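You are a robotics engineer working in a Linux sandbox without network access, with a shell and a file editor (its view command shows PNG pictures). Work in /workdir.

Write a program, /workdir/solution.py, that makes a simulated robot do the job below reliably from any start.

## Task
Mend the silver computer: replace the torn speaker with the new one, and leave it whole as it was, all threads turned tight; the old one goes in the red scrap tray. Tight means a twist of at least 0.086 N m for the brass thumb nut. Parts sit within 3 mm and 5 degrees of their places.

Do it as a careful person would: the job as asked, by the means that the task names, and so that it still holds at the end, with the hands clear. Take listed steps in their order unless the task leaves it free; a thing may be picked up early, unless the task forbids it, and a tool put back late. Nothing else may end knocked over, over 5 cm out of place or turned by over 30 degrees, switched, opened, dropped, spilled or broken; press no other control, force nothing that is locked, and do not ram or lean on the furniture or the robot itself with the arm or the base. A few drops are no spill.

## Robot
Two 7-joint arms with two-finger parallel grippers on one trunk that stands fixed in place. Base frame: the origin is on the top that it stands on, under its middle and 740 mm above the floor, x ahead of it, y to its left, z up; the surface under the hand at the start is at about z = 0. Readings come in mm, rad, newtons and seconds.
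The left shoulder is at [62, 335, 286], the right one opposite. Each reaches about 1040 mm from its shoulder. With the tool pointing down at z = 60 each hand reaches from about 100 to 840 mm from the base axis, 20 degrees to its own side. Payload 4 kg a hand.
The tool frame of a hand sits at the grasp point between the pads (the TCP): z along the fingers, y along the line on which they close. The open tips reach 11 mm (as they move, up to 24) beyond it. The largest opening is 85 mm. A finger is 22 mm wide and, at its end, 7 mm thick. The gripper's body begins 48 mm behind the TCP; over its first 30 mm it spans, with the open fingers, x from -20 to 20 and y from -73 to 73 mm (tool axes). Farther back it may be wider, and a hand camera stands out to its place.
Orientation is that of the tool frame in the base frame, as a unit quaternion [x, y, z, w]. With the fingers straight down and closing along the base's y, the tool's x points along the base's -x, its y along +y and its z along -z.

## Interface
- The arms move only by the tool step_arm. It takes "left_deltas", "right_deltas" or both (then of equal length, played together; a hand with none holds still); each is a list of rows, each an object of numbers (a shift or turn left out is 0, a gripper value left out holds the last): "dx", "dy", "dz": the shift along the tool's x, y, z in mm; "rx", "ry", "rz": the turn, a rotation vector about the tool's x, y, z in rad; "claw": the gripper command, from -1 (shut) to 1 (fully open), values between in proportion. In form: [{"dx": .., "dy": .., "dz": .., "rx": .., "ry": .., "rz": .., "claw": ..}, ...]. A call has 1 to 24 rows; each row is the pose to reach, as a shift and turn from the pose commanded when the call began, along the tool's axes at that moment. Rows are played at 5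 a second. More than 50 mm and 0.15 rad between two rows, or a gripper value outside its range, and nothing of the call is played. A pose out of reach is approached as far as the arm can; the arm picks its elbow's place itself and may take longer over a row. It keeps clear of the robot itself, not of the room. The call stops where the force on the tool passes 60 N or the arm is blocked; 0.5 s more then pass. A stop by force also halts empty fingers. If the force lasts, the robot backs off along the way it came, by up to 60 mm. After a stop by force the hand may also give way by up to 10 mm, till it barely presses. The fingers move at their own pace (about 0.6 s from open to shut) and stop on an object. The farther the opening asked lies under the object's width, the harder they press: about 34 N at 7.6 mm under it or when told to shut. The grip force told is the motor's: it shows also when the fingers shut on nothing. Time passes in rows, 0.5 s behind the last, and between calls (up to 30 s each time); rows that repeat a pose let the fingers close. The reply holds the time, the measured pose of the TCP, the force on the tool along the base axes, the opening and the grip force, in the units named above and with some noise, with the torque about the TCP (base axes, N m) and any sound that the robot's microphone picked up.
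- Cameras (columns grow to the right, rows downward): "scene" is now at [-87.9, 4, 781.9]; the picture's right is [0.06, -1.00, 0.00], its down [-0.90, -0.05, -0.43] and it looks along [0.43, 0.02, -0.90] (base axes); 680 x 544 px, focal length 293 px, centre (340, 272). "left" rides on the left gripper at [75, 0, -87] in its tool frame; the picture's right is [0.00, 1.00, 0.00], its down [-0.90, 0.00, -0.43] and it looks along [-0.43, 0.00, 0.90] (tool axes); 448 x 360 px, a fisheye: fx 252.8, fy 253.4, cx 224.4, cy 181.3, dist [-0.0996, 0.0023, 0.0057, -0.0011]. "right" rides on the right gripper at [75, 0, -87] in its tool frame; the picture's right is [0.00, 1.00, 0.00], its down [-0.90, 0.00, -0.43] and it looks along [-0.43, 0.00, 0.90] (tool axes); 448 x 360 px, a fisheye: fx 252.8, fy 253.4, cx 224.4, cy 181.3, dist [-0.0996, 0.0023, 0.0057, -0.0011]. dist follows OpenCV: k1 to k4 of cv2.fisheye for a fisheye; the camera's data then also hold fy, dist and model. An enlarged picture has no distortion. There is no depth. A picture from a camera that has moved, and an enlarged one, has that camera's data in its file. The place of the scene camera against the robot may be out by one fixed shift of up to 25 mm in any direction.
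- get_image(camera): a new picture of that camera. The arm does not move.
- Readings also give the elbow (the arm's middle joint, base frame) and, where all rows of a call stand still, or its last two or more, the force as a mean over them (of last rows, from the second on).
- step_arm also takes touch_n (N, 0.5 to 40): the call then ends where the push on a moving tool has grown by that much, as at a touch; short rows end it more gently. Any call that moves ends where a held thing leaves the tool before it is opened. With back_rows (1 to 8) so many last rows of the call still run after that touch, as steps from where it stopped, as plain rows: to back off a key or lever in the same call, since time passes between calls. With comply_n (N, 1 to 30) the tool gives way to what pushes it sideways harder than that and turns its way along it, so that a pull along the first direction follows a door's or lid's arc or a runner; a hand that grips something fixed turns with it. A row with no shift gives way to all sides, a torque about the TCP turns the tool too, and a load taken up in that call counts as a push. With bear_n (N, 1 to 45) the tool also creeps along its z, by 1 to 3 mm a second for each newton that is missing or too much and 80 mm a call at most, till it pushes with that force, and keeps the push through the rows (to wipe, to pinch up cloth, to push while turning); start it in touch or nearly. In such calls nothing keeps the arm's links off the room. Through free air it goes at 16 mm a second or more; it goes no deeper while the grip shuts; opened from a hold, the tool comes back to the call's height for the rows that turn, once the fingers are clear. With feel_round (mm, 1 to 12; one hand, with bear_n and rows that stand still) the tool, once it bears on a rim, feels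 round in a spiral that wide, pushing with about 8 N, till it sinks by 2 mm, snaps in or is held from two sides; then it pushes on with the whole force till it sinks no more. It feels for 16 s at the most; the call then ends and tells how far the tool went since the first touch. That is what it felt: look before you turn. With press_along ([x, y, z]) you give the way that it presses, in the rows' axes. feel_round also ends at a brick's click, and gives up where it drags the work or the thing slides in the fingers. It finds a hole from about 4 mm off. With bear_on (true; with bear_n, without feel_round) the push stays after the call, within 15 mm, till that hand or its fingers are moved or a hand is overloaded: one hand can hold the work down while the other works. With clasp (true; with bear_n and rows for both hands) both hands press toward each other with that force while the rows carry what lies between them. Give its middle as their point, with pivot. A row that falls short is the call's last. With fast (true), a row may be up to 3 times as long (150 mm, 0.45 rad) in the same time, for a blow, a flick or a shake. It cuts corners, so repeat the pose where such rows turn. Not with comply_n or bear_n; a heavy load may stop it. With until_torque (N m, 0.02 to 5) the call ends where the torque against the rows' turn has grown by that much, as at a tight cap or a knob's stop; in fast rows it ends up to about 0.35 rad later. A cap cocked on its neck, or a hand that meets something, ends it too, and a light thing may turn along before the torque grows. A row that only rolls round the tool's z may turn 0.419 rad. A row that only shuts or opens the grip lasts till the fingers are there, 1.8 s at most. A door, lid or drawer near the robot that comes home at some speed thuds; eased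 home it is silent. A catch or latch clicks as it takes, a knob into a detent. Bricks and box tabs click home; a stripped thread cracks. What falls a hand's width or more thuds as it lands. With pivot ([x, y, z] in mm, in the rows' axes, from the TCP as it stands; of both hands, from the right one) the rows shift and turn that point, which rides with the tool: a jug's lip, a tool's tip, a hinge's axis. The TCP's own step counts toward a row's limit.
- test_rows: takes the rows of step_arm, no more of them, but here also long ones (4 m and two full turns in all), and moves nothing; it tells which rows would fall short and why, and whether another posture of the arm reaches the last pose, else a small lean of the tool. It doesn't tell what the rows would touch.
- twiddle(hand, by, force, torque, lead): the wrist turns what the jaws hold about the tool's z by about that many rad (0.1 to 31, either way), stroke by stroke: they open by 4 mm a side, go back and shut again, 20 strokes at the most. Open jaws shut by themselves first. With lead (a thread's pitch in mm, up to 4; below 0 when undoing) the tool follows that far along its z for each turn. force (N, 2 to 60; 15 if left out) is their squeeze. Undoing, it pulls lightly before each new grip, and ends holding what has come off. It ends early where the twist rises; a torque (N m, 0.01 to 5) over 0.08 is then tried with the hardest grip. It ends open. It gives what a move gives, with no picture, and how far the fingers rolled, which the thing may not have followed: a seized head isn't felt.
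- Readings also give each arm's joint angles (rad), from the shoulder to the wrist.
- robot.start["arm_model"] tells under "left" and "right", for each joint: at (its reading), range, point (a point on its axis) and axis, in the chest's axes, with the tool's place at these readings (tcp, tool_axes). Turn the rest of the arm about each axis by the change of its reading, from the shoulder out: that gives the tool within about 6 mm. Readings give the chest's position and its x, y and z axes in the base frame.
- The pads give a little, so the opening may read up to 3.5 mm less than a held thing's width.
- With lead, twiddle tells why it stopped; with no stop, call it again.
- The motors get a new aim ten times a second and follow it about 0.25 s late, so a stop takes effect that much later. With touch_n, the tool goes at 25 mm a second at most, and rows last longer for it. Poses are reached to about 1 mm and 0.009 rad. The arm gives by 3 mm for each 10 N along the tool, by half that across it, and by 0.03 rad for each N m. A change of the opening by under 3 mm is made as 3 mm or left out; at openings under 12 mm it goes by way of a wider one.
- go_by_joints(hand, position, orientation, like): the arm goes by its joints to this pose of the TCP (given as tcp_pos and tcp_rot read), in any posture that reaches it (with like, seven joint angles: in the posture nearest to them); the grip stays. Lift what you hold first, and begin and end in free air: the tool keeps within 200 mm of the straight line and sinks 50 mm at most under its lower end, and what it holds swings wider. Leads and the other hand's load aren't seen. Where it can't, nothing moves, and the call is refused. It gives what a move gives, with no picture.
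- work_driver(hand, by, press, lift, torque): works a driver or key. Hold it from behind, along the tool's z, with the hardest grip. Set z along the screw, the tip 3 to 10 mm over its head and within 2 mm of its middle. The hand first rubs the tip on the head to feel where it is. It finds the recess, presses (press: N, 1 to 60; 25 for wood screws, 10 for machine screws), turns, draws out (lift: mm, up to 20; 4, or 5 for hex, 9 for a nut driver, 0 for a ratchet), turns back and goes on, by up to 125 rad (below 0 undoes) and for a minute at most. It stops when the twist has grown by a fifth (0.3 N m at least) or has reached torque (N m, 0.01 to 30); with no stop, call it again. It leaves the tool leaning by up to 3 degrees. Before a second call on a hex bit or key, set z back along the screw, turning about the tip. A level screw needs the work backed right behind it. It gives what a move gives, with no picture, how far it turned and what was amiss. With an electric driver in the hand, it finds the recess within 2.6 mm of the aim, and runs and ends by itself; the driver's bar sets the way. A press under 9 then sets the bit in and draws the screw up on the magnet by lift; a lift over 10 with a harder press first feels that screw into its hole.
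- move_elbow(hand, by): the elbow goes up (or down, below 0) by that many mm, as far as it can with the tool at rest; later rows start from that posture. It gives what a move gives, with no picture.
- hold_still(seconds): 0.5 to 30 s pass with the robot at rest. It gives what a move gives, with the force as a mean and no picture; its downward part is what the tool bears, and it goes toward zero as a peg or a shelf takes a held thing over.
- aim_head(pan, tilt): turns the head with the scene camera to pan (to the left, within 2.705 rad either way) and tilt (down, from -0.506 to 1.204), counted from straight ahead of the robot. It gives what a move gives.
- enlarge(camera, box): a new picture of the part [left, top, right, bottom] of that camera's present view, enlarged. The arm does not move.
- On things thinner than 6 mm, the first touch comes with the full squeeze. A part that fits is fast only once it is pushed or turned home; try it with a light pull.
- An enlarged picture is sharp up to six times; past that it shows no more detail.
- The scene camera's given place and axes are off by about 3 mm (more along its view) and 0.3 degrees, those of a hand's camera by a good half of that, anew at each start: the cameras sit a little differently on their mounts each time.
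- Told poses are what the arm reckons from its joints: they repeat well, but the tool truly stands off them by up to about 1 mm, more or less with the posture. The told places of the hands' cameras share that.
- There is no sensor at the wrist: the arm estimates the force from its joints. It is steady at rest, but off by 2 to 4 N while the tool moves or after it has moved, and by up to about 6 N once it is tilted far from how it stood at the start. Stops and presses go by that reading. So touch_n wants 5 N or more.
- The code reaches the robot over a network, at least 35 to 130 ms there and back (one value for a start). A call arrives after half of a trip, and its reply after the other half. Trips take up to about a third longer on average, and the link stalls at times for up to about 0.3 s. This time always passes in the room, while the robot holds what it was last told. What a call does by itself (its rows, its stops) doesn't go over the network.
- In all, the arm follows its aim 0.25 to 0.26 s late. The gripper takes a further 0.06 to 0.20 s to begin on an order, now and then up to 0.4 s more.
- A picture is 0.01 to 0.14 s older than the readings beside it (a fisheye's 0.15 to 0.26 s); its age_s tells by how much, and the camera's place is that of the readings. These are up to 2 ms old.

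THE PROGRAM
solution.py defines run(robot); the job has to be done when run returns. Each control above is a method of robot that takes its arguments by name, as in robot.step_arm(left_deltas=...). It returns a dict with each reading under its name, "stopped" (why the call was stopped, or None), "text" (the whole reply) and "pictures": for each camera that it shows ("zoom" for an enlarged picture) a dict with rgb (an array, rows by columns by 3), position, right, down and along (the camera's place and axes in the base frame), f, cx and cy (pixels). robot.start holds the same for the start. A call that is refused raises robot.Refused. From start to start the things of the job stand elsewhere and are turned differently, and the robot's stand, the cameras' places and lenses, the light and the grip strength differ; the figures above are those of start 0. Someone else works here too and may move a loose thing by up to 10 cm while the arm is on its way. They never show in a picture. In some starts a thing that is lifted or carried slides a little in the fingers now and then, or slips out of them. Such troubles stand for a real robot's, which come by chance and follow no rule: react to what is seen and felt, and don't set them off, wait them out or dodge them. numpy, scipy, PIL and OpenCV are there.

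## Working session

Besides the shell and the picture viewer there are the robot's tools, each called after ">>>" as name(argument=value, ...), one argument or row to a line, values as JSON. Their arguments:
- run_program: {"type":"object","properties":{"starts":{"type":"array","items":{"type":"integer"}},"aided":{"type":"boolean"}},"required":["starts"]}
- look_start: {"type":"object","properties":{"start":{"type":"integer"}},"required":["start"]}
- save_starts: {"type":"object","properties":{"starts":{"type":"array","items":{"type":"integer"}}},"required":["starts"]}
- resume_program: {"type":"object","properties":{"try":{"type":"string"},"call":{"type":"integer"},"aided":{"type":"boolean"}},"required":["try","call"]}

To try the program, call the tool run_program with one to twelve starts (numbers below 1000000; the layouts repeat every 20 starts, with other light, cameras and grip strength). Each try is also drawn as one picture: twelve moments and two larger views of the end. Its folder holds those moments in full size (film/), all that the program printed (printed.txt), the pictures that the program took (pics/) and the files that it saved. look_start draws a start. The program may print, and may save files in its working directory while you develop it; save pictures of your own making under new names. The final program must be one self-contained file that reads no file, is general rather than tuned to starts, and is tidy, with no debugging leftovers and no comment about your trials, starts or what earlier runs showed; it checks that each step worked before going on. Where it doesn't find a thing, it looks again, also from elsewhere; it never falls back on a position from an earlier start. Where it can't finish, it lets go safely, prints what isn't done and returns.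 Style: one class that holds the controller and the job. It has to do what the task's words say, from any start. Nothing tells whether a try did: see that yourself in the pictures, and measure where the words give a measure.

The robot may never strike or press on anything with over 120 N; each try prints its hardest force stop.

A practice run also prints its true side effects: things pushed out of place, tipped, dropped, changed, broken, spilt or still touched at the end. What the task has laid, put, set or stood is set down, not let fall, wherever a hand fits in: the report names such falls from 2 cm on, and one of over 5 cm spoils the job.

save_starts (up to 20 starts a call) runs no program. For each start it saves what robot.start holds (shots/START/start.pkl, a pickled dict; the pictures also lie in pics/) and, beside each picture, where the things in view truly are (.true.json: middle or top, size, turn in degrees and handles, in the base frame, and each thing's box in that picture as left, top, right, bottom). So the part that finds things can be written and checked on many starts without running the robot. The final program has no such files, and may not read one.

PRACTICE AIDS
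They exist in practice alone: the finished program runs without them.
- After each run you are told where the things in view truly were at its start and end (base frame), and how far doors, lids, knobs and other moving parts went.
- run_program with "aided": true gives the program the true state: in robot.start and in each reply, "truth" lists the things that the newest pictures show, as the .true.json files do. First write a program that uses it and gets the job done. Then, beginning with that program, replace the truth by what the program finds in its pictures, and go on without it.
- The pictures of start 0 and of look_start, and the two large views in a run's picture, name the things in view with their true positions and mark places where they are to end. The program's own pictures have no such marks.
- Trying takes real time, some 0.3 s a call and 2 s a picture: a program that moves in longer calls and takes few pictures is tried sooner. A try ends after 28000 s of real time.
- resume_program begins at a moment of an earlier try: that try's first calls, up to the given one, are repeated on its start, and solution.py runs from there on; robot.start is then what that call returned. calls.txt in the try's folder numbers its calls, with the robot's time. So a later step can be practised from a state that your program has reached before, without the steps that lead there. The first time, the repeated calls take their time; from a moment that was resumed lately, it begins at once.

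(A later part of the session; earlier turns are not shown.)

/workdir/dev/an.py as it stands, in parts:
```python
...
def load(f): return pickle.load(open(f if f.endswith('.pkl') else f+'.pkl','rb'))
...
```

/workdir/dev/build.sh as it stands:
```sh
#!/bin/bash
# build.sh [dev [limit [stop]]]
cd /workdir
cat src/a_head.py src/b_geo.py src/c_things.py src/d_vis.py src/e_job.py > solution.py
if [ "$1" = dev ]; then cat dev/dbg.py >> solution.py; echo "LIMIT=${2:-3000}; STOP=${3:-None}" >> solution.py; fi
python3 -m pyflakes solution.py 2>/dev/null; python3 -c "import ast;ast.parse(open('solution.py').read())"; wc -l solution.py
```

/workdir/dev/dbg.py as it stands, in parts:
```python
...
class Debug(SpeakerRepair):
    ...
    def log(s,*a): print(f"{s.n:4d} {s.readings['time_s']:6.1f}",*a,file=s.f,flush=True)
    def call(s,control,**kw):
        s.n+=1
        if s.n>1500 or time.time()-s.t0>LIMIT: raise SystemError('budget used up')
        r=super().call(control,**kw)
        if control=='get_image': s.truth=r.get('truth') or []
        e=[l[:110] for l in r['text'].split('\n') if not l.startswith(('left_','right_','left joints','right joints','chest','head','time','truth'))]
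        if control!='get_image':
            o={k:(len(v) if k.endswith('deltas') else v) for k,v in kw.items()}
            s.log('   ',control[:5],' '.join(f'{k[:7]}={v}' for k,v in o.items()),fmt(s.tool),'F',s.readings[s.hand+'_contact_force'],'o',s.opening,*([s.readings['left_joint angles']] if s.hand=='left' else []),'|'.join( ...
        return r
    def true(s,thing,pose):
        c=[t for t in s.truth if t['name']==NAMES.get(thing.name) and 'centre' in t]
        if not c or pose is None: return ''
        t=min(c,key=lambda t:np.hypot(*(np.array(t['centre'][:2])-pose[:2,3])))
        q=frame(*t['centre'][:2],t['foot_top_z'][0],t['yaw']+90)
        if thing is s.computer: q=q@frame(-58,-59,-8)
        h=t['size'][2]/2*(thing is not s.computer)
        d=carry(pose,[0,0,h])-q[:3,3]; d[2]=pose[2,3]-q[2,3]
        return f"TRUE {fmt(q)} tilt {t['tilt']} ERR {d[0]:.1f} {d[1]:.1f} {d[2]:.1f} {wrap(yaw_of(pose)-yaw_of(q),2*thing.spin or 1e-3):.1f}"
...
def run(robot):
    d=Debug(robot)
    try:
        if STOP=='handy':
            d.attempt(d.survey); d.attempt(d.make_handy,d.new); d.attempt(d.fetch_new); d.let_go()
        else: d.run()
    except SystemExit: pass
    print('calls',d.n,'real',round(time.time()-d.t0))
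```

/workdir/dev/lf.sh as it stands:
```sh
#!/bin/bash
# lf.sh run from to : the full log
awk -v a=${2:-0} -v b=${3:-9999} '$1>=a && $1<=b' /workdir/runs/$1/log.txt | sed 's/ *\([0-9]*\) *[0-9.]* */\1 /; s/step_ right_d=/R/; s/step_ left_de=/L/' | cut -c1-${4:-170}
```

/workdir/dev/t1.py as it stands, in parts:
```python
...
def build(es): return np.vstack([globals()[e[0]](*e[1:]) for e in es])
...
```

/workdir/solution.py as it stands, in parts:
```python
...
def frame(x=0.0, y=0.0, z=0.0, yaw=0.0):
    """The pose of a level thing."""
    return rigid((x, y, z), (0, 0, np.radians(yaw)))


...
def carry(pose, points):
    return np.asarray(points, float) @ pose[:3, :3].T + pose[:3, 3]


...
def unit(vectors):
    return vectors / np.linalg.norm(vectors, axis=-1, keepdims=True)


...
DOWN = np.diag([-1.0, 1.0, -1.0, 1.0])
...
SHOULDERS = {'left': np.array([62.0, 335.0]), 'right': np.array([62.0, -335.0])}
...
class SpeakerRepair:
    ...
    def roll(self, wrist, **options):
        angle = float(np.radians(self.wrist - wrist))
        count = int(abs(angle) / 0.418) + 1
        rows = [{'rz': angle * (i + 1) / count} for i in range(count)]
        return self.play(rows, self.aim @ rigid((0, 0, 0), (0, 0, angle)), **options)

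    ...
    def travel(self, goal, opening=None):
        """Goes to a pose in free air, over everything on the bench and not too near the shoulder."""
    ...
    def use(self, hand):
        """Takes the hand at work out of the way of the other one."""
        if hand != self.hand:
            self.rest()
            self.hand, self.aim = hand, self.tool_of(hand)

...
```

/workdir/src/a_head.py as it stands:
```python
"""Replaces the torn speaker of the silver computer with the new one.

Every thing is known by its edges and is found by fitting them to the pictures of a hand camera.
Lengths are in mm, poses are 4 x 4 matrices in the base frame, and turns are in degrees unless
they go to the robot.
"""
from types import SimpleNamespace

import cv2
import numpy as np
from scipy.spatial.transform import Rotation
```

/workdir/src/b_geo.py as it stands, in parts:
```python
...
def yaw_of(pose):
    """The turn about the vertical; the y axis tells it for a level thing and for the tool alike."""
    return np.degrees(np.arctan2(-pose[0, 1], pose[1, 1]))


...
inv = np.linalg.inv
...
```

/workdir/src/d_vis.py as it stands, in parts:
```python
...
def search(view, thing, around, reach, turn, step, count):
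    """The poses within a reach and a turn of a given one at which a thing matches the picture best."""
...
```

View /workdir/runs/019_start18/film.png

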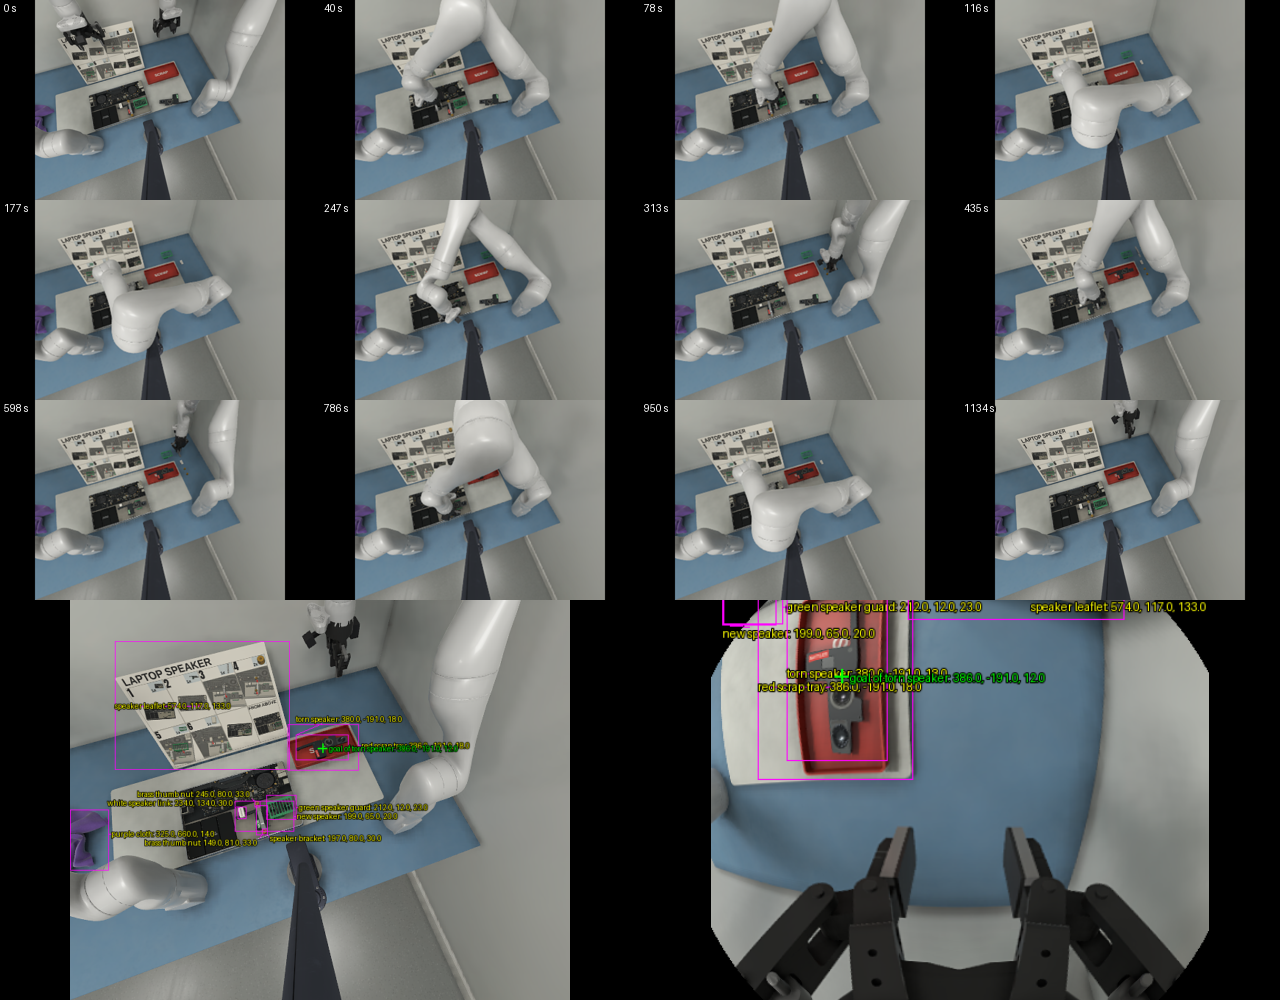

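```bash
cd /workdir; ls runs/019_start18 | head -20; head -c 900 runs/019_start18/calls.txt; echo; dev/lf.sh 019_start18 396 422 330; python3 - <<'EOF'
import pickle
s=pickle.load(open('/workdir/shots/18/start.pkl','rb'))
import pprint; pprint.pprint(s['arm_model'],width=200)
EOF
```

```text
calls.txt
film
film.png
fits.pkl
log.txt
pics
printed.txt
solution.py
v000.pkl
v001.pkl
v002.pkl
v003.pkl
v004.pkl
v005.pkl
v006.pkl
v007.pkl
v008.pkl
v009.pkl
v010.pkl
v011.pkl
1 5.0 s step_arm
2 5.8 s step_arm
3 7.5 s move_elbow
4 11.3 s step_arm
5 11.3 s get_image
6 15.3 s step_arm
7 15.4 s get_image
8 20.8 s step_arm
9 22.4 s step_arm
10 22.4 s get_image
11 26.6 s step_arm
12 26.6 s get_image
13 29.8 s step_arm
14 29.9 s get_image
15 33.5 s step_arm
16 33.5 s get_image
17 34.7 s step_arm
18 36.9 s step_arm
19 38.0 s step_arm
20 40.0 s step_arm
21 41.1 s step_arm
22 45.7 s step_arm
23 45.7 s get_image
24 46.9 s step_arm
25 49.0 s step_arm
26 52.0 s step_arm
27 52.9 s step_arm
28 55.5 s step_arm
29 56.6 s step_arm
30 56.7 s get_image
31 60.8 s step_arm
32 60.9 s get_image
33 62.2 s step_arm
34 64.3 s step_arm
35 66.0 s step_arm
36 67.5 s step_arm
37 68.5 s step_arm
38 70.2 s step_arm
39 71.4 s step_arm
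40 71.4 s get_image
41 72.8 s step_arm
42 74.9 s step_arm
43 76.4 s step_arm
44 78.3 s step_arm
45 79.7 s step_arm
46 83.6 s step_arm
47 83.6 s get_image
48 85.
396 R1 (149.5,80.6,56.7 y30.0 t0.1) F [-1.1, -2.4, 0.5] o 14.0 
397 R14 until_t=0.2 (150.5,81.4,56.5 y-122.0 t0.2) F [-0.4, -3.4, 0.1] o 14.0 stopped in row 7 (right hand): the torque grew by the amount asked; the commanded pose is now the measured one
398 R1 (150.4,81.7,56.5 y-121.8 t0.2) F [-1.4, -1.2, -0.3] o 24.0 
398 ===== tighten near thumb nut real 919
399 twidd hand=right by=14 lead=0.7 force=18 torque=0.14 (150.0,81.0,55.0 y155.9 t0.7) F [-2.1, 1.2, 0.1] o 22.0 fingers rolled: 13.998|strokes: 6
400 twidd hand=right by=14 lead=0.7 force=18 torque=0.14 (150.0,80.4,53.8 y86.4 t0.6) F [-1.2, 0.5, -0.1] o 22.0 fingers rolled: 13.736|strokes: 7|stopped: the twist at the wrist rose to the torque asked for
401 twidd hand=right by=14 lead=0.7 force=18 torque=0.14 (150.0,80.4,53.6 y85.1 t0.7) F [-1.2, 0.5, 1.5] o 22.0 fingers rolled: 0.017|strokes: 2|stopped: the twist at the wrist rose to the torque asked for
402 R4 touch_n=15 (150.2,80.2,73.0 y85.1 t0.7) F [-1.2, -0.1, 1.5] o 22.0 
403 R3 (150.2,80.1,72.6 y85.1 t0.7) F [-1.2, -0.2, 1.5] o 22.0 
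403 ===== fit far thumb nut real 1105
404 move_ hand=right by=100 (150.3,80.4,72.8 y85.1 t0.7) F [-2.8, -0.5, 0.6] o 22.0 right hand out of reach, approached as far as the arm can: row 1
405 R22 (344.6,-314.1,73.5 y-111.9 t0.4) F [-1.7, -0.4, 1.7] o 28.0 
406 R5 (366.9,-355.3,74.5 y-93.9 t0.6) F [-1.8, -0.2, -0.6] o 28.0 the right upper arm leant on something, up to 33 N|hardest press of base, trunk or arm so far: 33 N|stops so far: 1|stopped in row 4 (right hand): the arm was blocked (upper arm on something outside); the commanded pose is now
406 !!!!! RuntimeError('the right hand did not get where it was to go')
407 R1 (366.9,-355.2,74.6 y-93.9 t0.6) F [-1.8, -0.1, -0.5] o 38.0 hardest press of base, trunk or arm so far: 33 N|stops so far: 1
408 R6 (371.0,-367.5,170.0 y-90.3 t0.2) F [-2.5, 0.5, 2.2] o 85.2 hardest press of base, trunk or arm so far: 33 N|stops so far: 1
409 v52 sight far thumb nut (370.6,-368.5,-1.9 y0.0 t0.2) seen 1.00 match 0.93 TRUE (372.0,-368.0,0.0 y-67.0 t0.0) tilt 0 ERR -1.4 -0.6 -1.9 0.0
410 R6 (371.2,-369.1,74.3 y-89.8 t0.5) F [-2.4, -0.3, 1.2] o 28.0 the right upper arm leant on something, up to 44 N|hardest press of base, trunk or arm so far: 36 N|stops so far: 1
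411 v53 spot far thumb nut (370.6,-367.8,-0.1 y0.0 t0.0) seen 1.00 match 0.95 TRUE (372.0,-368.0,0.0 y-67.0 t0.0) tilt 0 ERR -1.4 0.2 -0.1 -0.0
412 R8 touch_n=8 (370.6,-367.0,37.6 y-89.7 t0.1) F [-2.5, -0.1, 1.9] o 28.0 the right upper arm leant on something, up to 23 N|hardest press of base, trunk or arm so far: 36 N|stops so far: 1
413 R8 touch_n=6 (370.1,-367.7,25.9 y-89.7 t0.1) F [-1.1, 0.3, 0.0] o 28.0 hardest press of base, trunk or arm so far: 36 N|stops so far: 1
413 lower gap -0.2 off [-0.5  0.1]
414 R1 (370.1,-367.8,26.0 y-90.2 t0.2) F [-1.4, 0.3, 0.0] o 14.0 hardest press of base, trunk or arm so far: 36 N|stops so far: 1
415 R6 touch_n=12 (370.2,-367.9,37.9 y-90.2 t0.0) F [-0.8, 0.0, -0.9] o 14.0 hardest press of base, trunk or arm so far: 36 N|stops so far: 1
416 R7 touch_n=15 (370.4,-366.0,55.9 y-89.6 t0.2) F [-0.7, 4.0, 2.5] o 14.0 the right upper arm leant on something, up to 50 N|hardest press of base, trunk or arm so far: 42 N|stops so far: 2|stopped in row 5 (right hand): the arm was blocked (upper arm on something outside); the commanded pose is now
416 !!!!! RuntimeError('the hand is caught')
417 R4 touch_n=15 (370.0,-365.3,67.5 y-89.4 t0.4) F [-0.7, 0.9, 1.9] o 14.0 the right upper arm leant on something, up to 44 N|hardest press of base, trunk or arm so far: 42 N|stops so far: 3|stopped in row 4 (right hand): the arm was blocked (upper arm on something outside); the commanded pose is now
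417 !!!!! RuntimeError('the hand is caught')
418 R2 touch_n=15 (370.4,-365.5,73.0 y-89.4 t0.4) F [-2.1, 1.2, 0.5] o 14.0 the right upper arm leant on something, up to 24 N|hardest press of base, trunk or arm so far: 42 N|stops so far: 3
419 move_ hand=right by=100 (369.9,-366.1,72.7 y-89.4 t0.4) F [-1.2, -0.7, 1.1] o 14.0 right hand out of reach, approached as far as the arm can: row 1|the right upper arm leant on something, up to 16 N|hardest press of base, trunk or arm so far: 42 N|stops so far: 3
420 R18 (245.0,80.9,74.1 y-90.2 t0.1) F [-2.1, -1.4, -0.2] o 14.0 hardest press of base, trunk or arm so far: 42 N|stops so far: 3
421 v54 load far thumb nut (243.5,80.9,47.5 y-0.1 t1.0) seen 0.67 match 0.86 TRUE (245.0,81.0,48.0 y-68.0 t0.0) tilt 0 ERR -1.5 -0.2 -0.5 0.0
421 in hand [ 1.4 -1.1  0.2] [-0.   1.1 -0. ]
421 v54 spot computer (197.3,81.2,-0.0 y-0.4 t0.1) seen 0.69 match 0.81 TRUE (198.0,80.0,0.0 y-0.0 t0.0) tilt 0 ERR -0.7 1.2 -0.0 -0.4
422 R2 touch_n=10 (246.4,79.4,67.0 y-90.7 t1.2) F [-1.5, 0.5, 0.8] o 14.0 hardest press of base, trunk or arm so far: 42 N|stops so far: 3
{'left': {'at': [0.10821, 0.33615, -0.53233, 1.42611, 0.17069, 1.42698, 2.50001],
          'axis': [[0.0, 0.0, -1.0], [0.1081, 0.9941, 0.0], [0.3279, -0.0356, 0.944], [0.5694, 0.8048, -0.1674], [0.7932, -0.5914, -0.1451], [0.5978, 0.8016, 0.0007], [-0.001, 0.0017, -1.0]],
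          'point': [[60.0, 330.0, -128.3], [60.6, 335.3, 0.0], [130.3, 334.2, 198.6], [195.6, 321.6, 398.3], [357.3, 193.2, 369.2], [441.2, 130.4, 353.8], [441.0, 130.5, 186.3]],
          'range': [[-3.05433, 3.05433], [-2.19911, 2.19911], [-3.05433, 3.05433], [0.03491, 2.53073], [-3.05433, 3.05433], [-2.04204, 2.04204], [-3.05433, 3.05433]],
          'slides': [False, False, False, False, False, False, False],
          'tcp': [440.8, 130.7, 44.3],
          'tool_axes': [[-1.0, -0.0009, 0.001], [-0.0009, 1.0, 0.0017], [-0.001, 0.0017, -1.0]]},
 'right': {'at': [-0.48014, 0.53285, -1.02678, 1.61007, 0.47264, 1.26973, 2.5131],
           'axis': [[0.0, 0.0, 1.0], [0.4619, 0.8869, 0.0], [-0.4506, 0.2347, -0.8613], [-0.4145, 0.7995, 0.4347], [-0.7724, -0.5617, 0.2965], [-0.5882, 0.8087, -0.0001], [-0.0001, 0.0001, 1.0]],
           'point': [[60.0, -330.0, -128.3], [57.5, -334.8, 0.0], [149.4, -389.8, 181.2], [241.5, -434.1, 365.2], [399.9, -311.9, 306.2], [481.6, -252.2, 274.8], [481.5, -252.1, 107.3]],
           'range': [[-3.05433, 3.05433], [-2.19911, 2.19911], [-3.05433, 3.05433], [0.03491, 2.53073], [-3.05433, 3.05433], [-2.04204, 2.04204], [-3.05433, 3.05433]],
           'slides': [False, False, False, False, False, False, False],
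           'tcp': [481.5, -252.1, -34.7],
           'tool_axes': [[-1.0, -0.0004, -0.0001], [-0.0004, 1.0, -0.0001], [0.0001, -0.0001, -1.0]]}}
```

```bash
cd /workdir; python3 - <<'EOF'
p='dev/dbg.py'; s=open(p).read()
s=s.replace("""'o',s.opening,*([s.readings['left_joint angles']] if s.hand=='left' else []),""","""'o',s.opening,s.arm(),""")
s=s.replace("""    def true(s,thing,pose):""","""    def arm(s):
        S=np.append(SHOULDERS[s.hand],286); W=carry(s.tool,[0,0,-310]); E=np.array(s.readings[s.hand+'_elbow'])
        a=unit(W-S); up=unit(np.array([0,0,1])-a*a[2]); e=E-S
        return f"sw{np.degrees(np.arctan2(e@np.cross(a,up),e@up)):.0f} J"+','.join(f'{np.degrees(j):.0f}' for j in s.readings[s.hand+'_joint angles'])
    def true(s,thing,pose):""")
s=s.replace("""        else: d.run()""","""        elif STOP=='exp': exp(d)
        else: d.run()""")
open(p,'w').write(s)
EOF
cat > dev/e1.py <<'EOF'
def exp(d):
    d.use('right')
    d.travel(frame(153,80,90,-90)@DOWN,24)
    for lo,hi in ((-250,-10),(-270,10),(-290,30)):
        d.log('strokes',lo,hi)
        for k in range(3):
            d.roll(lo); d.roll(hi)
    d.call('move_elbow',hand='right',by=100); d.aim=d.tool
    d.roll(-130)
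    d.call('twiddle',hand='right',by=14,force=18); d.aim=d.tool
    d.call('twiddle',hand='right',by=14,force=18); d.aim=d.tool
    d.call('move_elbow',hand='right',by=100); d.aim=d.tool
    d.travel(frame(371,-367,90,-90)@DOWN)
    d.travel(frame(249,80,90,-90)@DOWN)
EOF
cat > dev/exp.sh <<'EOF'
#!/bin/bash
cd /workdir; dev/build.sh dev ${2:-900} "'exp'" >/dev/null; cat dev/$1.py >> solution.py; python3 -m pyflakes solution.py 2>/dev/null; python3 -c "import ast;ast.parse(open('solution.py').read())"
EOF
chmod +x dev/exp.sh; dev/exp.sh e1
```

```text
(no output)
```

>>> run_program(
  starts=[18],
)

```text
start 18: the program ran to its end; ended at 107 s after 29 calls; force stops 0; side effects: none; picture: runs/020_start18/film.png
truly, at the start (base frame, mm): new speaker middle [172.0, -198.0, 14.0], turned 78.0 degrees; speaker bracket middle [201.0, 80.0, 30.0], turned -90.0 degrees; brass thumb nut middle [153.0, 80.0, 33.0], turned -90.0 degrees; brass thumb nut middle [249.0, 80.0, 33.0], turned -90.0 degrees; green speaker guard middle [216.0, 11.0, 23.0], turned -90.0 degrees; white speaker link middle [237.0, 133.0, 30.0], turned -90.0 degrees; torn speaker middle [203.0, 65.0, 20.0], turned -90.0 degrees; red scrap tray top [386.0, -191.0, 12.0], turned -90.0 degrees; red scrap tray middle [386.0, -191.0, 18.0], turned -90.0 degrees; speaker leaflet middle [574.0, 117.0, 133.0], turned -90.0 degrees; repair work board middle [301.0, 109.0, 4.0], turned -90.0 degrees; silver computer middle [259.0, 139.0, 22.0], turned -90.0 degrees
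truly, at the end (base frame, mm): new speaker middle [172.0, -198.0, 14.0], turned 78.0 degrees; speaker bracket middle [201.0, 80.0, 30.0], turned -90.0 degrees; brass thumb nut middle [153.0, 80.0, 33.0], turned -90.0 degrees; brass thumb nut middle [249.0, 80.0, 33.0], turned -90.0 degrees; green speaker guard middle [216.0, 11.0, 23.0], turned -90.0 degrees; white speaker link middle [237.0, 133.0, 30.0], turned -90.0 degrees; torn speaker middle [203.0, 65.0, 20.0], turned -90.0 degrees; red scrap tray top [386.0, -191.0, 12.0], turned -90.0 degrees; repair work board middle [301.0, 109.0, 4.0], turned -90.0 degrees; silver computer middle [259.0, 139.0, 22.0], turned -90.0 degrees; red scrap tray middle [386.0, -191.0, 18.0], turned -90.0 degrees; speaker leaflet middle [574.0, 117.0, 133.0], turned -90.0 degrees; purple cloth middle [325.0, 660.0, 14.0], its own corners [[207.0, 711.0, 12.0], [230.0, 602.0, 1.0], [376.0, 562.0, 1.0], [414.0, 771.0, 1.0]], 34% lying open
calls 29 real 80
```

```bash
cd /workdir; dev/lf.sh 020_start18 0 99 230 | sed 's/F \[[^]]*\]//'
```

```text
1 L22 (400.0,540.3,349.7 y149.8 t0.1)  o 85.2 sw1 J-26,12,8,85,-2,83,64 
2 L1 (400.0,540.0,349.9 y149.8 t0.0)  o 85.2 sw1 J-26,12,8,85,-2,83,64 
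3 move_ hand=right by=100 (481.6,-251.9,251.2 y-0.0 t0.0)  o 85.2 sw14 J-12,22,-31,93,12,68,158 right hand out of reach, approached as far as the arm can: row 1
4 R19 (153.2,79.6,89.4 y-90.0 t0.1)  o 24.0 sw7 J69,33,-11,109,10,40,4 
4 strokes -250 -10
5 R7 (153.1,79.7,89.7 y109.7 t0.2)  o 24.0 sw-34 J114,42,56,111,-44,52,-105 
6 R11 (153.4,80.1,89.2 y-9.9 t0.2)  o 24.0 sw52 J37,54,-69,108,59,63,40 
7 R11 (152.6,79.9,89.4 y110.0 t0.0)  o 24.0 sw-36 J114,43,57,111,-45,53,-104 
8 R11 (153.4,79.8,89.8 y-9.6 t0.3)  o 24.0 sw48 J38,51,-65,108,55,60,43 
9 R11 (152.9,80.2,89.8 y109.8 t0.3)  o 24.0 sw-31 J111,40,52,111,-41,50,-108 
10 R11 (152.9,80.2,89.8 y-9.9 t0.3)  o 24.0 sw43 J40,49,-61,108,52,57,45 
10 strokes -270 10
11 R11 (153.1,80.1,90.1 y89.8 t0.1)  o 24.0 sw-37 J115,43,59,110,-46,54,-123 
12 R12 (153.7,80.2,90.4 y10.1 t0.4)  o 24.0 sw53 J36,55,-70,108,59,64,60 
13 R12 (153.0,80.2,89.6 y89.8 t0.0)  o 24.0 sw-34 J113,42,55,110,-44,52,-125 
14 R12 (153.5,80.1,90.2 y10.2 t0.2)  o 24.0 sw53 J36,55,-70,107,59,64,60 
15 R12 (152.7,80.0,90.4 y89.8 t0.3)  o 24.0 sw-34 J113,42,55,111,-44,52,-125 
16 R12 (152.5,80.2,89.7 y10.2 t0.3)  o 24.0 sw54 J36,55,-70,108,59,64,60 
16 strokes -290 30
17 R13 (153.0,79.5,90.3 y69.6 t0.1)  o 24.0 sw-36 J114,42,57,111,-45,53,-144 
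18 R14 (153.5,80.0,89.9 y29.9 t0.3)  o 24.0 sw56 J36,57,-72,108,61,66,78 
19 R14 (152.6,79.7,90.1 y69.9 t0.0)  o 24.0 sw-36 J115,43,58,111,-46,53,-144 
20 R14 (153.0,80.1,89.6 y30.0 t0.3)  o 24.0 sw51 J37,54,-69,108,58,62,81 
21 R14 (152.7,80.0,89.7 y69.8 t0.0)  o 24.0 sw-35 J114,42,56,111,-45,53,-145 
22 R14 (153.1,79.3,89.7 y30.3 t0.2)  o 24.0 sw58 J35,58,-74,108,62,67,77 
23 move_ hand=right by=100 (152.5,79.7,89.7 y30.0 t0.1)  o 24.0 sw27 J49,40,-42,108,36,47,99 
24 R7 (152.9,79.6,89.9 y-130.2 t0.3)  o 24.0 sw-34 J113,41,55,110,-43,52,14 
25 twidd hand=right by=14 force=18 (152.9,79.7,89.8 y-129.9 t0.1)  o 0.0 sw-34 J113,41,55,111,-43,52,14 fingers rolled: 0.0|strokes: 0|stopped: the jaws are shut, and hold nothing
26 twidd hand=right by=14 force=18 (152.9,79.7,89.8 y-129.9 t0.1)  o 0.0 sw-34 J113,41,55,111,-43,52,14 fingers rolled: 0.0|strokes: 0|stopped: the jaws are shut, and hold nothing
27 move_ hand=right by=100 (153.1,79.9,90.0 y-129.9 t0.1)  o 0.0 sw-2 J81,32,5,109,-4,39,-23 right hand out of reach, approached as far as the arm can: row 1
28 R19 (370.0,-367.8,89.9 y-90.2 t0.1)  o 0.0 sw4 J-13,23,-8,129,6,29,91 
29 R18 (248.3,80.5,89.8 y-90.2 t0.3)  o 0.0 sw5 J61,35,-6,103,5,43,20 
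```

```bash
cd /workdir; python3 - <<'EOF'
import pickle,numpy as np,json,glob
for k in range(20):
    s=pickle.load(open(f'/workdir/shots/{k}/start.pkl','rb'))
    t=json.load(open(glob.glob(f'/workdir/shots/{k}/pics/*scene*.true.json')[0]))
    t=t if isinstance(t,list) else t.get('things',t)
    lf=[x for x in t if 'leaflet' in x['name']]
    print(k,*[f"{h[0]} {np.round(s[h+'_tcp_pos']).astype(int).tolist()} {np.round(np.degrees(s[h+'_joint angles'])).astype(int).tolist()}" for h in ('left','right')], lf and (lf[0]['centre'],lf[0]['size']) if k<4 else '')
EOF
```

```text
0 l [553, 353, 285] [26, 31, 50, 78, -24, 81, -157] r [442, -126, 274] [3, 23, -37, 89, 14, 73, 139] ([630.0, 207.0, 133.0], [420.0, 193.0, 265.0])
1 l [380, 260, 350] [123, -33, 73, 98, 31, 93, 128] r [446, -112, 329] [10, 21, -29, 80, 10, 82, 142] ([567.0, 170.0, 133.0], [420.0, 193.0, 265.0])
2 l [391, 243, 293] [-45, 29, -88, 101, 30, 79, 131] r [504, -204, 273] [-16, 31, -52, 83, 25, 77, 143] ([625.0, 197.0, 133.0], [420.0, 193.0, 265.0])
3 l [438, 321, 287] [-49, 26, -72, 96, 25, 76, 152] r [370, -70, 347] [30, 13, -12, 84, 3, 83, 137] ([629.0, 231.0, 133.0], [420.0, 193.0, 265.0])
4 l [495, 499, 249] [7, 28, 43, 87, -20, 72, -140] r [376, -9, 349] [46, 19, 1, 76, 0, 85, 135] 
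5 l [504, 203, 261] [-17, 33, -55, 85, 27, 76, 140] r [496, -221, 259] [-17, 29, -49, 87, 23, 74, 145] 
6 l [417, 198, 283] [-25, 21, -61, 97, 20, 73, 139] r [436, -146, 251] [-1, 22, -37, 95, 14, 68, 140] 
7 l [394, 237, 342] [-44, 34, -98, 93, 34, 92, 125] r [445, -117, 330] [9, 20, -29, 80, 10, 82, 142] 
8 l [463, 284, 261] [-41, 51, -96, 95, 50, 91, 123] r [366, -88, 330] [22, 12, -20, 89, 4, 79, 137] 
9 l [462, 287, 282] [-42, 47, -95, 93, 47, 92, 127] r [445, -117, 313] [6, 22, -34, 82, 12, 80, 140] 
10 l [401, 226, 298] [-23, 12, -49, 99, 10, 73, 153] r [508, -195, 254] [-13, 32, -49, 85, 25, 75, 142] 
11 l [478, 418, 279] [14, 20, 37, 91, -12, 73, -156] r [456, -58, 273] [25, 26, -15, 80, 7, 75, 140] 
12 l [480, 255, 272] [-11, 21, -29, 91, 10, 72, 160] r [536, -93, 255] [10, 36, -30, 71, 18, 78, 141] 
13 l [407, 215, 283] [-36, 28, -80, 99, 28, 77, 131] r [366, -86, 348] [25, 12, -17, 86, 4, 82, 138] 
14 l [415, 199, 267] [-25, 23, -62, 99, 21, 71, 138] r [446, -111, 300] [7, 23, -33, 83, 12, 78, 139] 
15 l [498, 217, 251] [-12, 28, -41, 88, 19, 71, 149] r [482, -252, 320] [-33, 34, -76, 83, 33, 88, 138] 
16 l [412, 203, 350] [-33, 23, -77, 88, 23, 87, 136] r [445, -113, 309] [5, 23, -36, 82, 13, 79, 139] 
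17 l [412, 354, 345] [-60, 39, -102, 92, 38, 96, 140] r [456, -55, 248] [21, 28, -21, 83, 10, 71, 137] 
18 l [441, 131, 330] [6, 19, -30, 82, 10, 82, 143] r [482, -252, 251] [-28, 30, -59, 92, 27, 73, 144] 
19 l [431, 158, 338] [-4, 17, -39, 84, 11, 82, 145] r [432, -157, 310] [-7, 20, -44, 88, 14, 78, 142] 
```

```bash
cd /workdir; cat > dev/ins.py <<'EOF'
import sys,re,pickle,glob
exec(open('/workdir/dev/tk.py').read())
def fits(run):
    out=[]
    with open(f'/workdir/runs/{run}/fits.pkl','rb') as f:
        while True:
            try: out.append(pickle.load(f))
            except EOFError: return out
SEAT={'bracket':frame(0,0,25.3),'near thumb nut':frame(-48,0,28),'far thumb nut':frame(48,0,28)}
for run in sys.argv[2:]:
    F=fits(run); lines=open(f'/workdir/runs/{run}/log.txt').read().split('\n')
    step=None; cur=None; last=None
    for l in lines:
        m=re.search(r'===== (\w+) ?(.*) real',l)
        if m: step=(m[1],m[2]); cur=None
        m=re.search(r' v(\d+) (spot|load) ([a-z ]+) ',l)
        if m:
            cur=None
            if m[3].strip()=='computer' and step[0]=='fit' and sys.argv[1] in step[1]:
                c=[f for f in F if f['n']==int(m[1]) and f['name']=='computer'][0]
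                if c['load']: cur=c; print(run,step[1],'v',m[1],end=': ')
        m=re.search(r'step_ .*\(([-\d.]+),([-\d.]+),([-\d.]+) y([-\d.]+) t([-\d.]+)\)',l)
        if m: last=[float(x) for x in m.groups()]
        m=re.search(r'lower gap ([-\d.]+)',l)
        if m and cur:
            T=frame(*last[:4])@DOWN; P=T@cur['load'][1]; r=inv(cur['fit']['pose']@SEAT[step[1]])@P
            g=float(m[1])
            print(f"{'OK' if g<5.5 else ''}[{r[0,3]:.1f} {r[1,3]:.1f} {yaw_of(r):.1f}° t{last[4]}|{g:.0f}]",end=' ')
        if '!!!!!' in l or '=====' in l or (m and cur and g<5.5):
            if cur is not None or '!!!!!' in l and step and sys.argv[1] in step[1]: print()
            cur=None
EOF
python3 dev/ins.py bracket 016_start2 016_start3 019_start0 019_start6 019_start8 019_start9 019_start18; python3 dev/ins.py nut 016_start2 016_start3 019_start0 019_start6 019_start8 019_start9 019_start18
```

```text
016_start2 bracket v 29: [0.7 0.7 -0.2° t0.7|9] [0.8 1.4 -0.1° t0.3|9] [0.6 0.3 -0.1° t0.4|9] [1.3 0.2 0.0° t0.3|10] OK[-1.6 0.8 -0.2° t0.5|0] 
016_start3 bracket v 27: [0.1 0.7 0.2° t0.5|9] [0.4 1.8 0.2° t0.6|9] [1.2 -0.2 -0.0° t0.3|8] OK[1.0 -0.8 -0.0° t0.4|-0] 
019_start0 bracket v 31: [0.9 1.0 -0.1° t0.6|9] [0.4 1.4 -0.1° t0.7|10] [0.3 -0.4 -0.0° t0.3|9] [1.1 0.4 -0.0° t0.4|9] [-1.1 0.3 -0.0° t0.5|9] 
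019_start0 bracket v 35: [0.6 0.9 -0.1° t0.4|9] [0.8 1.7 -0.1° t0.5|9] OK[0.7 -1.4 -0.1° t0.9|0] 








019_start6 bracket v 48: [-4.1 0.7 -0.3° t7.8|6] [-4.9 1.4 -0.3° t7.7|6] OK[-4.6 -0.5 0.1° t7.7|5] 

019_start6 bracket v 52: [0.3 1.0 -0.1° t0.2|10] [0.5 1.8 -0.2° t0.6|10] [-0.6 -1.3 -0.2° t0.6|9] [2.0 0.6 0.1° t0.6|10] [-0.7 0.5 0.0° t0.6|10] 
019_start6 bracket v 56: [-0.2 0.0 -0.4° t0.0|10] [0.7 1.4 0.1° t0.5|10] [-0.2 -0.6 0.1° t0.3|10] [1.1 0.2 0.1° t0.4|10] [-0.4 0.4 0.1° t0.5|10] 
019_start6 bracket v 60: [0.0 0.0 -0.2° t0.3|9] [0.3 0.9 -0.2° t0.3|9] [0.1 -0.2 0.3° t0.2|9] [1.2 0.1 -0.2° t0.2|9] [-1.3 0.2 -0.2° t0.2|10] 
019_start6 bracket v 64: [0.8 0.7 0.0° t0.4|12] [0.7 1.3 -0.1° t0.4|12] [0.6 -0.5 -0.2° t0.5|12] [1.6 0.2 0.3° t0.7|12] [-0.8 -0.2 -0.2° t0.7|12] 
019_start8 bracket v 31: [1.1 0.6 -0.0° t0.5|9] [1.3 1.5 -0.2° t0.7|9] [0.8 -0.3 -0.2° t0.6|9] [1.8 0.7 0.3° t0.4|9] [-0.7 0.2 0.3° t0.5|9] 
019_start8 bracket v 35: [0.2 -0.2 0.2° t0.5|9] [0.4 1.1 0.2° t0.5|9] [0.2 -1.6 -0.3° t0.5|9] [1.3 0.2 -0.0° t0.3|9] [-1.4 -0.2 -0.0° t0.3|9] 
019_start8 bracket v 38: [0.3 0.3 0.2° t1.0|10] [0.7 0.7 -0.0° t0.9|9] [-0.2 -0.6 -0.1° t0.6|9] [1.6 0.3 -0.2° t1.1|9] [-0.5 0.3 -0.3° t0.8|9] 
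019_start8 bracket v 42: [0.1 0.2 -0.1° t0.6|9] OK[-0.6 1.7 -0.0° t0.7|-0] 
019_start9 bracket v 27: [0.6 0.3 0.1° t0.3|10] [0.8 1.1 -0.0° t0.6|10] [-0.2 -1.3 -0.0° t0.4|10] [1.2 0.3 -0.1° t0.6|10] OK[-1.5 0.1 -0.1° t0.6|0] 
019_start18 bracket v 32: [-0.5 0.1 0.1° t0.3|10] [0.0 1.0 0.2° t0.3|10] [0.2 -0.9 -0.2° t0.2|10] [0.5 0.5 -0.2° t0.2|10] [-1.0 -0.4 -0.2° t0.2|10] 
019_start18 bracket v 36: [-1.8 -0.5 0.2° t2.1|8] [-1.8 1.5 0.4° t2.0|8] [-1.3 -0.8 -0.1° t2.4|8] [-1.0 0.4 0.2° t1.7|7] [-2.9 0.2 0.2° t2.3|8] 
019_start18 bracket v 40: [-0.3 0.4 0.0° t0.5|9] [0.0 0.9 -0.1° t0.4|9] [0.6 -1.2 -0.1° t0.3|9] [1.4 0.3 -0.2° t0.3|9] [-0.3 0.1 0.3° t0.3|9] 
019_start18 bracket v 44: [0.2 0.5 0.1° t0.2|10] [0.2 1.1 0.1° t0.4|10] [0.1 -0.7 0.1° t0.2|10] OK[1.9 1.2 0.0° t0.4|0] 
016_start2 near thumb nut v 32: OK[0.0 0.5 -0.1° t0.3|5] 
016_start2 far thumb nut v 34: OK[0.5 0.9 -0.2° t0.8|4] 
016_start3 near thumb nut v 30: OK[-0.8 0.6 -0.2° t0.7|5] 
016_start3 far thumb nut v 32: OK[0.2 -0.1 0.1° t0.3|2] 
019_start0 near thumb nut v 38: OK[0.6 1.1 0.1° t1.8|4] 
019_start0 far thumb nut v 40: OK[0.7 1.2 -0.1° t2.2|4] 
019_start8 near thumb nut v 45: OK[-0.7 1.0 0.3° t0.7|5] 
019_start8 far thumb nut v 47: OK[-1.1 -0.2 0.4° t0.2|2] 
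019_start9 near thumb nut v 30: [0.6 1.3 -0.1° t0.6|7] [0.1 1.6 -0.1° t0.7|7] [0.4 -0.3 0.3° t0.5|6] [1.3 0.1 0.3° t0.5|7] [-1.1 0.6 -0.3° t0.7|6] 
019_start9 near thumb nut v 34: [0.8 1.0 0.2° t1.3|7] [1.0 1.6 0.2° t1.3|7] [0.1 0.0 -0.3° t1.1|7] [1.4 0.5 -0.3° t1.0|7] OK[-1.3 0.1 -0.3° t1.0|5] 
019_start9 far thumb nut v 36: [1.5 0.5 -0.4° t0.7|7] [0.6 1.2 0.2° t0.7|7] [0.3 -0.6 0.2° t0.7|7] [1.5 0.9 0.2° t1.2|7] [-1.1 1.1 0.2° t1.1|7] 
019_start9 far thumb nut v 40: [0.8 -0.1 -0.0° t0.6|7] [-1.2 0.4 -0.0° t0.4|6] [0.8 -1.2 -0.0° t0.3|7] [0.4 0.0 -0.0° t0.6|7] OK[-1.4 0.1 -0.0° t0.5|5] 
019_start18 near thumb nut v 47: [-0.9 0.1 0.2° t1.8|7] [0.3 2.2 0.2° t1.7|6] [-0.7 -0.9 -0.1° t1.6|6] [1.1 0.1 -0.1° t1.6|6] [-1.4 0.1 -0.1° t1.6|6] 
019_start18 near thumb nut v 51: OK[0.5 1.4 -0.3° t0.7|4] 



019_start18 far thumb nut v 54: OK[-0.0 0.9 -0.1° t1.2|4] 
```

```bash
cd /workdir; cat dev/tk.py; dev/lf.sh 019_start0 249 263 150
```

```text
import sys,pickle,glob,json,time
from PIL import Image
def source(*names): return ''.join(open(f'/workdir/src/{n}.py').read() for n in names)
exec(source('a_head','b_geo','c_things','d_vis','e_job'))
NOM=np.eye(4); NOM[:3,:3]=Rotation.from_matrix(np.array([[0,1,0],[-.9023,0,-.4312],[-.4312,0,.9023]]).T).as_matrix(); NOM[:3,3]=[75,0,-87.3]
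def loadv(f,mount=None,hand='right'):
    p=pickle.load(open('/workdir/runs/'+f+'.pkl','rb')); tool=camera_of(p)@inv(NOM)
    if mount is None: mount=rigid((-1.6,1.55,0))@NOM
    v=make_view(p,tool@mount,tool,p['readings'][hand+'_opening']); v.name=f; return v
def draw(v,items,k=2,mask=True):
    im=cv2.resize(v.picture['rgb'],None,fx=k,fy=k,interpolation=cv2.INTER_CUBIC); im=(255*(im/255.)**0.7).astype(np.uint8)
    if mask:
        c,_=cv2.findContours(cv2.resize(v.hidden,None,fx=k,fy=k,interpolation=0),cv2.RETR_LIST,cv2.CHAIN_APPROX_SIMPLE); cv2.drawContours(im,c,-1,(255,0,255),1)
    for shape,pose in items:
        e=measure(v,shape,pose,0.6); uv=(project(v,e.points)+.5)*k
        for i,(u,w) in enumerate(uv):
            if e.in_sight[i]: cv2.circle(im,(int(u),int(w)),1,(0,255,255) if e.found[i] and abs(e.gap[i])<0.1+1.5*e.noise[i] else (255,40,0),-1)
    cv2.putText(im,getattr(v,'name',''),(4,12),0,0.45,(255,255,0),1)
    return im
def tile(ims, cols, out='/workdir/pics/m1.png'):
    w=max(i.shape[1] for i in ims); h=max(i.shape[0] for i in ims)
    W=np.zeros((h*((len(ims)+cols-1)//cols),w*cols,3),np.uint8)
    for k,i in enumerate(ims): W[(k//cols)*h:(k//cols)*h+i.shape[0],(k%cols)*w:(k%cols)*w+i.shape[1]]=i
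    Image.fromarray(W).save(out)
def fmt(p): return f'({p[0,3]:.2f},{p[1,3]:.2f},{p[2,3]:.2f} yaw {yaw_of(p):.2f} tilt {tilt_of(p):.2f})'
249 R1 (590.6,-325.0,26.1 y-179.9 t0.2) F [0.3, 0.1, 1.9] o 12.8 
250 R7 touch_n=12 (590.9,-324.8,38.2 y-179.9 t0.2) F [-0.7, 0.4, -2.1] o 12.8 
251 R7 touch_n=15 (591.1,-324.7,73.9 y-179.9 t0.2) F [-0.2, -0.1, -1.1] o 12.8 
252 R22 (251.0,133.1,71.9 y-179.9 t0.3) F [0.2, -2.1, -0.6] o 12.8 
253 v35 load bracket (250.8,134.4,45.7 y0.2 t0.3) seen 0.72 match 0.83 TRUE (251.0,133.0,46.0 y-0.0 t0.0) tilt 0 ERR -0.3 1.4 -0.3 0.2
253 in hand [ 0.2  1.1 -0.4] [ 0.2  0.6 -0.1]
253 v35 spot computer (251.0,132.7,-0.1 y0.2 t0.2) seen 0.72 match 0.80 TRUE (251.0,131.0,0.0 y-0.0 t0.0) tilt 0 ERR 0.0 1.7 -0.1 0.2
254 R2 touch_n=10 (251.0,133.3,62.7 y-179.9 t0.8) F [-0.7, 0.4, 1.1] o 12.8 
255 R10 touch_n=8 (251.1,134.7,61.0 y-180.0 t0.4) F [0.1, 0.0, 0.4] o 12.8 stopped in row 7 (right hand): TOUCH now l
255 lower gap 9.4 off [0.3 0.8]
256 R2 (251.2,134.4,64.7 y-180.0 t0.8) F [-0.2, 0.5, -1.9] o 12.8 
257 R11 touch_n=8 (251.3,135.5,60.9 y-180.0 t0.5) F [-1.3, 0.4, -0.9] o 12.8 stopped in row 7 (right hand): TOUCH now l
257 lower gap 9.3 off [0.5 0.7]
258 R2 (251.1,134.8,64.6 y-180.0 t0.6) F [-0.6, 0.1, -1.5] o 12.8 
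259 R11 touch_n=8 (251.2,132.3,52.1 y-180.0 t0.9) F [-0.6, -0.8, 1.8] o 12.8 stopped in row 11 (right hand): TOUCH now 
259 lower gap 0.5 off [ 0.4 -0.7]
260 R1 (250.9,133.1,52.2 y-180.0 t1.0) F [-0.4, -0.5, -0.1] o 24.0 
261 R5 touch_n=15 (250.7,133.2,72.9 y-180.0 t0.9) F [-0.6, 0.0, -1.5] o 24.0 
262 R3 (250.6,133.2,72.9 y-180.0 t1.0) F [-0.6, 0.1, -1.5] o 24.0 
263 v36 spot bracket (250.5,133.1,25.1 y0.1 t0.2) seen 1.00 match 0.88 TRUE (251.0,132.0,26.0 y-0.0 t0.0) tilt 0 ERR -0.5 1.1 -0.9 0.1
263 v36 spot computer (250.7,132.8,-0.0 y0.1 t0.2) seen 0.83 match 0.79 TRUE (251.0,131.0,0.0 y-0.0 t0.0) tilt 0 ERR -0.3 1.8 -0.0 0.1
263 ===== fit near thumb nut real 685
```

```bash
cd /workdir; cat > dev/t1.py <<'EOF'
exec(open('/workdir/dev/tk.py').read())
import re
for run in ['019_start0','019_start8']:
    lines=open(f'/workdir/runs/{run}/log.txt').read().split('\n'); last=None; seen=set()
    for l in lines:
        m=re.search(r'step_ \w+=(\d+).*\(([-\d.]+),([-\d.]+),([-\d.]+) y([-\d.]+) t([-\d.]+)\)',l)
        if m: last=[float(x) for x in m.groups()]
        m=re.search(r' v(\d+) (spot|load|sight)',l)
        if m and m[1] not in seen:
            seen.add(m[1]); v=pickle.load(open(f'/workdir/runs/{run}/v{int(m[1]):03d}.pkl','rb'))
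            print(f"{m[1]}:R{last[0]:.0f}",np.round(v['tool'][:3,3]-last[1:4],1),end='  ')
    print()
print(v['picture'].keys())
EOF
python3 dev/t1.py
```

```text
0:R15 [-1.2  0.9  0.3]  1:R15 [-0.2 -0.2  0.1]  2:R5 [-0.4  2.4  0.4]  3:R15 [-1.3  1.   0.5]  4:R11 [-1.2  0.5  0.3]  5:R14 [-1.7  0.6  0.3]  6:R20 [-1.6  0.6  0.3]  7:R3 [-1.3  0.7  0.4]  8:R18 [-1.3  0.9  0.1]  9:R17 [-1.2  0.7 -0.2]  10:R3 [-1.4  0.8  0. ]  11:R17 [-1.3  0.7  0.4]  12:R19 [-1.3  0.6  0.6]  13:R3 [-1.6  0.6  0.1]  14:R19 [-1.2  0.3  0.4]  15:R19 [-1.5  0.8  0. ]  16:R3 [-1.3  0.7  0.5]  17:R18 [-0.2  1.9  0.2]  18:R22 [-0.2  2.   0.2]  19:R3 [-0.5  2.2  0.1]  20:R20 [-1.3  0.6  0.3]  21:R13 [-1.1  0.6  0.1]  22:R3 [-1.3  1.1  0.4]  23:R21 [-2.  -0.6 -0.1]  24:R12 [-0.9 -1.4  0.1]  25:R15 [-1.7 -0.4  0.1]  26:R3 [-1.6 -0.4 -0.1]  27:R22 [0.5 2.1 0.2]  28:R22 [-1.2  0.9  0.2]  29:R3 [-1.4  0.7  0.2]  30:R20 [-0.6  2.3  0. ]  31:R21 [-0.4  2.   0.4]  32:R22 [-0.5  2.1 -0. ]  33:R3 [-0.4  2.2 -0.1]  34:R3 [-0.2  2.3  0. ]  35:R22 [-0.6  2.3  0.2]  36:R3 [-0.6  2.   0.2]  37:R18 [-1.4  0.8  0.3]  38:R18 [-1.2  0.9  0.1]  39:R19 [-1.2  0.9  0.4]  40:R18 [-1.   0.6  0.5]  41:R17 [-1.6  0.8  0.3]  42:R6 [-1.2  0.8  0.2]  43:R7 [-1.3  1.2  0.3]  44:R16 [-1.4  0.8  0.6]  45:R3 [-1.2  0.9  0.1]  46:R18 [-1.2  0.6  0.3]  47:R20 [-1.3  0.4  0.1]  48:R3 [-1.2  0.8 -0. ]  
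0:R15 [ 1.2 -1.1  0.2]  1:R15 [ 0.1 -0.2 -0.3]  2:R5 [ 0.2 -2.5  0.1]  3:R15 [ 1.5 -1.1 -0. ]  4:R11 [ 1.4 -0.8  0.1]  5:R14 [ 1.2 -1.   0.2]  6:R20 [ 1.3 -0.8  0.4]  7:R3 [ 1.3 -0.9  0.1]  8:R18 [ 1.3 -1.4  0.3]  9:R17 [ 1.3 -0.9  0.2]  10:R3 [ 1.4 -1.  -0.1]  11:R18 [ 1.5 -1.1  0. ]  12:R19 [ 0.9 -0.9  0.1]  13:R3 [ 1.3 -0.7 -0.1]  14:R19 [ 1.2 -0.9  0.2]  15:R19 [ 1.5 -0.9  0.4]  16:R3 [ 1. -1. -0.]  17:R18 [ 0.2 -2.5  0.1]  18:R22 [ 0.1 -2.3  0.5]  19:R3 [ 0.3 -2.7  0.1]  20:R20 [ 1.3 -0.9 -0.1]  21:R13 [ 1.1 -0.8 -0.1]  22:R3 [ 1.2 -0.9  0. ]  23:R16 [-0.2 -2.3 -0.1]  24:R3 [-0.  -2.5  0.2]  25:R8 [-0.7 -2.2  0.3]  26:R3 [-0.5 -2.   0.4]  27:R5 [ 1.  -0.2  0.2]  28:R10 [ 1.4 -1.1 -0.3]  29:R3 [ 1.3 -1.2  0.1]  30:R20 [ 0.3 -2.4  0. ]  31:R22 [ 0.2 -2.6  0.5]  32:R22 [ 0.3 -2.2 -0.2]  33:R3 [ 0.3 -2.3  0.2]  34:R3 [ 0.4 -2.4  0.2]  35:R22 [ 0.3 -2.6  0.1]  36:R22 [ 0.1 -2.3  0.3]  37:R3 [ 0.4 -2.4 -0.2]  38:R22 [ 0.7 -2.3  0.4]  39:R22 [ 0.6 -2.5  0.2]  40:R3 [ 0.3 -2.4  0.2]  41:R3 [ 0.5 -2.1 -0. ]  42:R22 [ 0.3 -2.5  0.1]  43:R3 [ 0.5 -2.3  0.4]  44:R18 [ 1.2 -1.2 -0. ]  45:R18 [ 1.3 -1.3 -0.1]  46:R19 [ 1.4 -0.7 -0.1]  47:R18 [ 1.3 -0.9 -0.3]  48:R3 [ 1.3 -1.2  0.2]  49:R17 [ 1.2 -1.1  0.2]  50:R3 [ 1.4 -0.8 -0. ]  51:R18 [ 0.9 -1.1  0.1]  52:R20 [ 1.5 -1.2  0.2]  53:R3 [ 1.2 -1.  -0.1]  54:R3 [ 1.4 -1.1 -0.2]  55:R3 [ 1.2 -1.2  0. ]  
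dict_keys(['position', 'right', 'down', 'along', 'f', 'cx', 'cy', 'fy', 'dist', 'model', 'age_s', 'rgb'])
```

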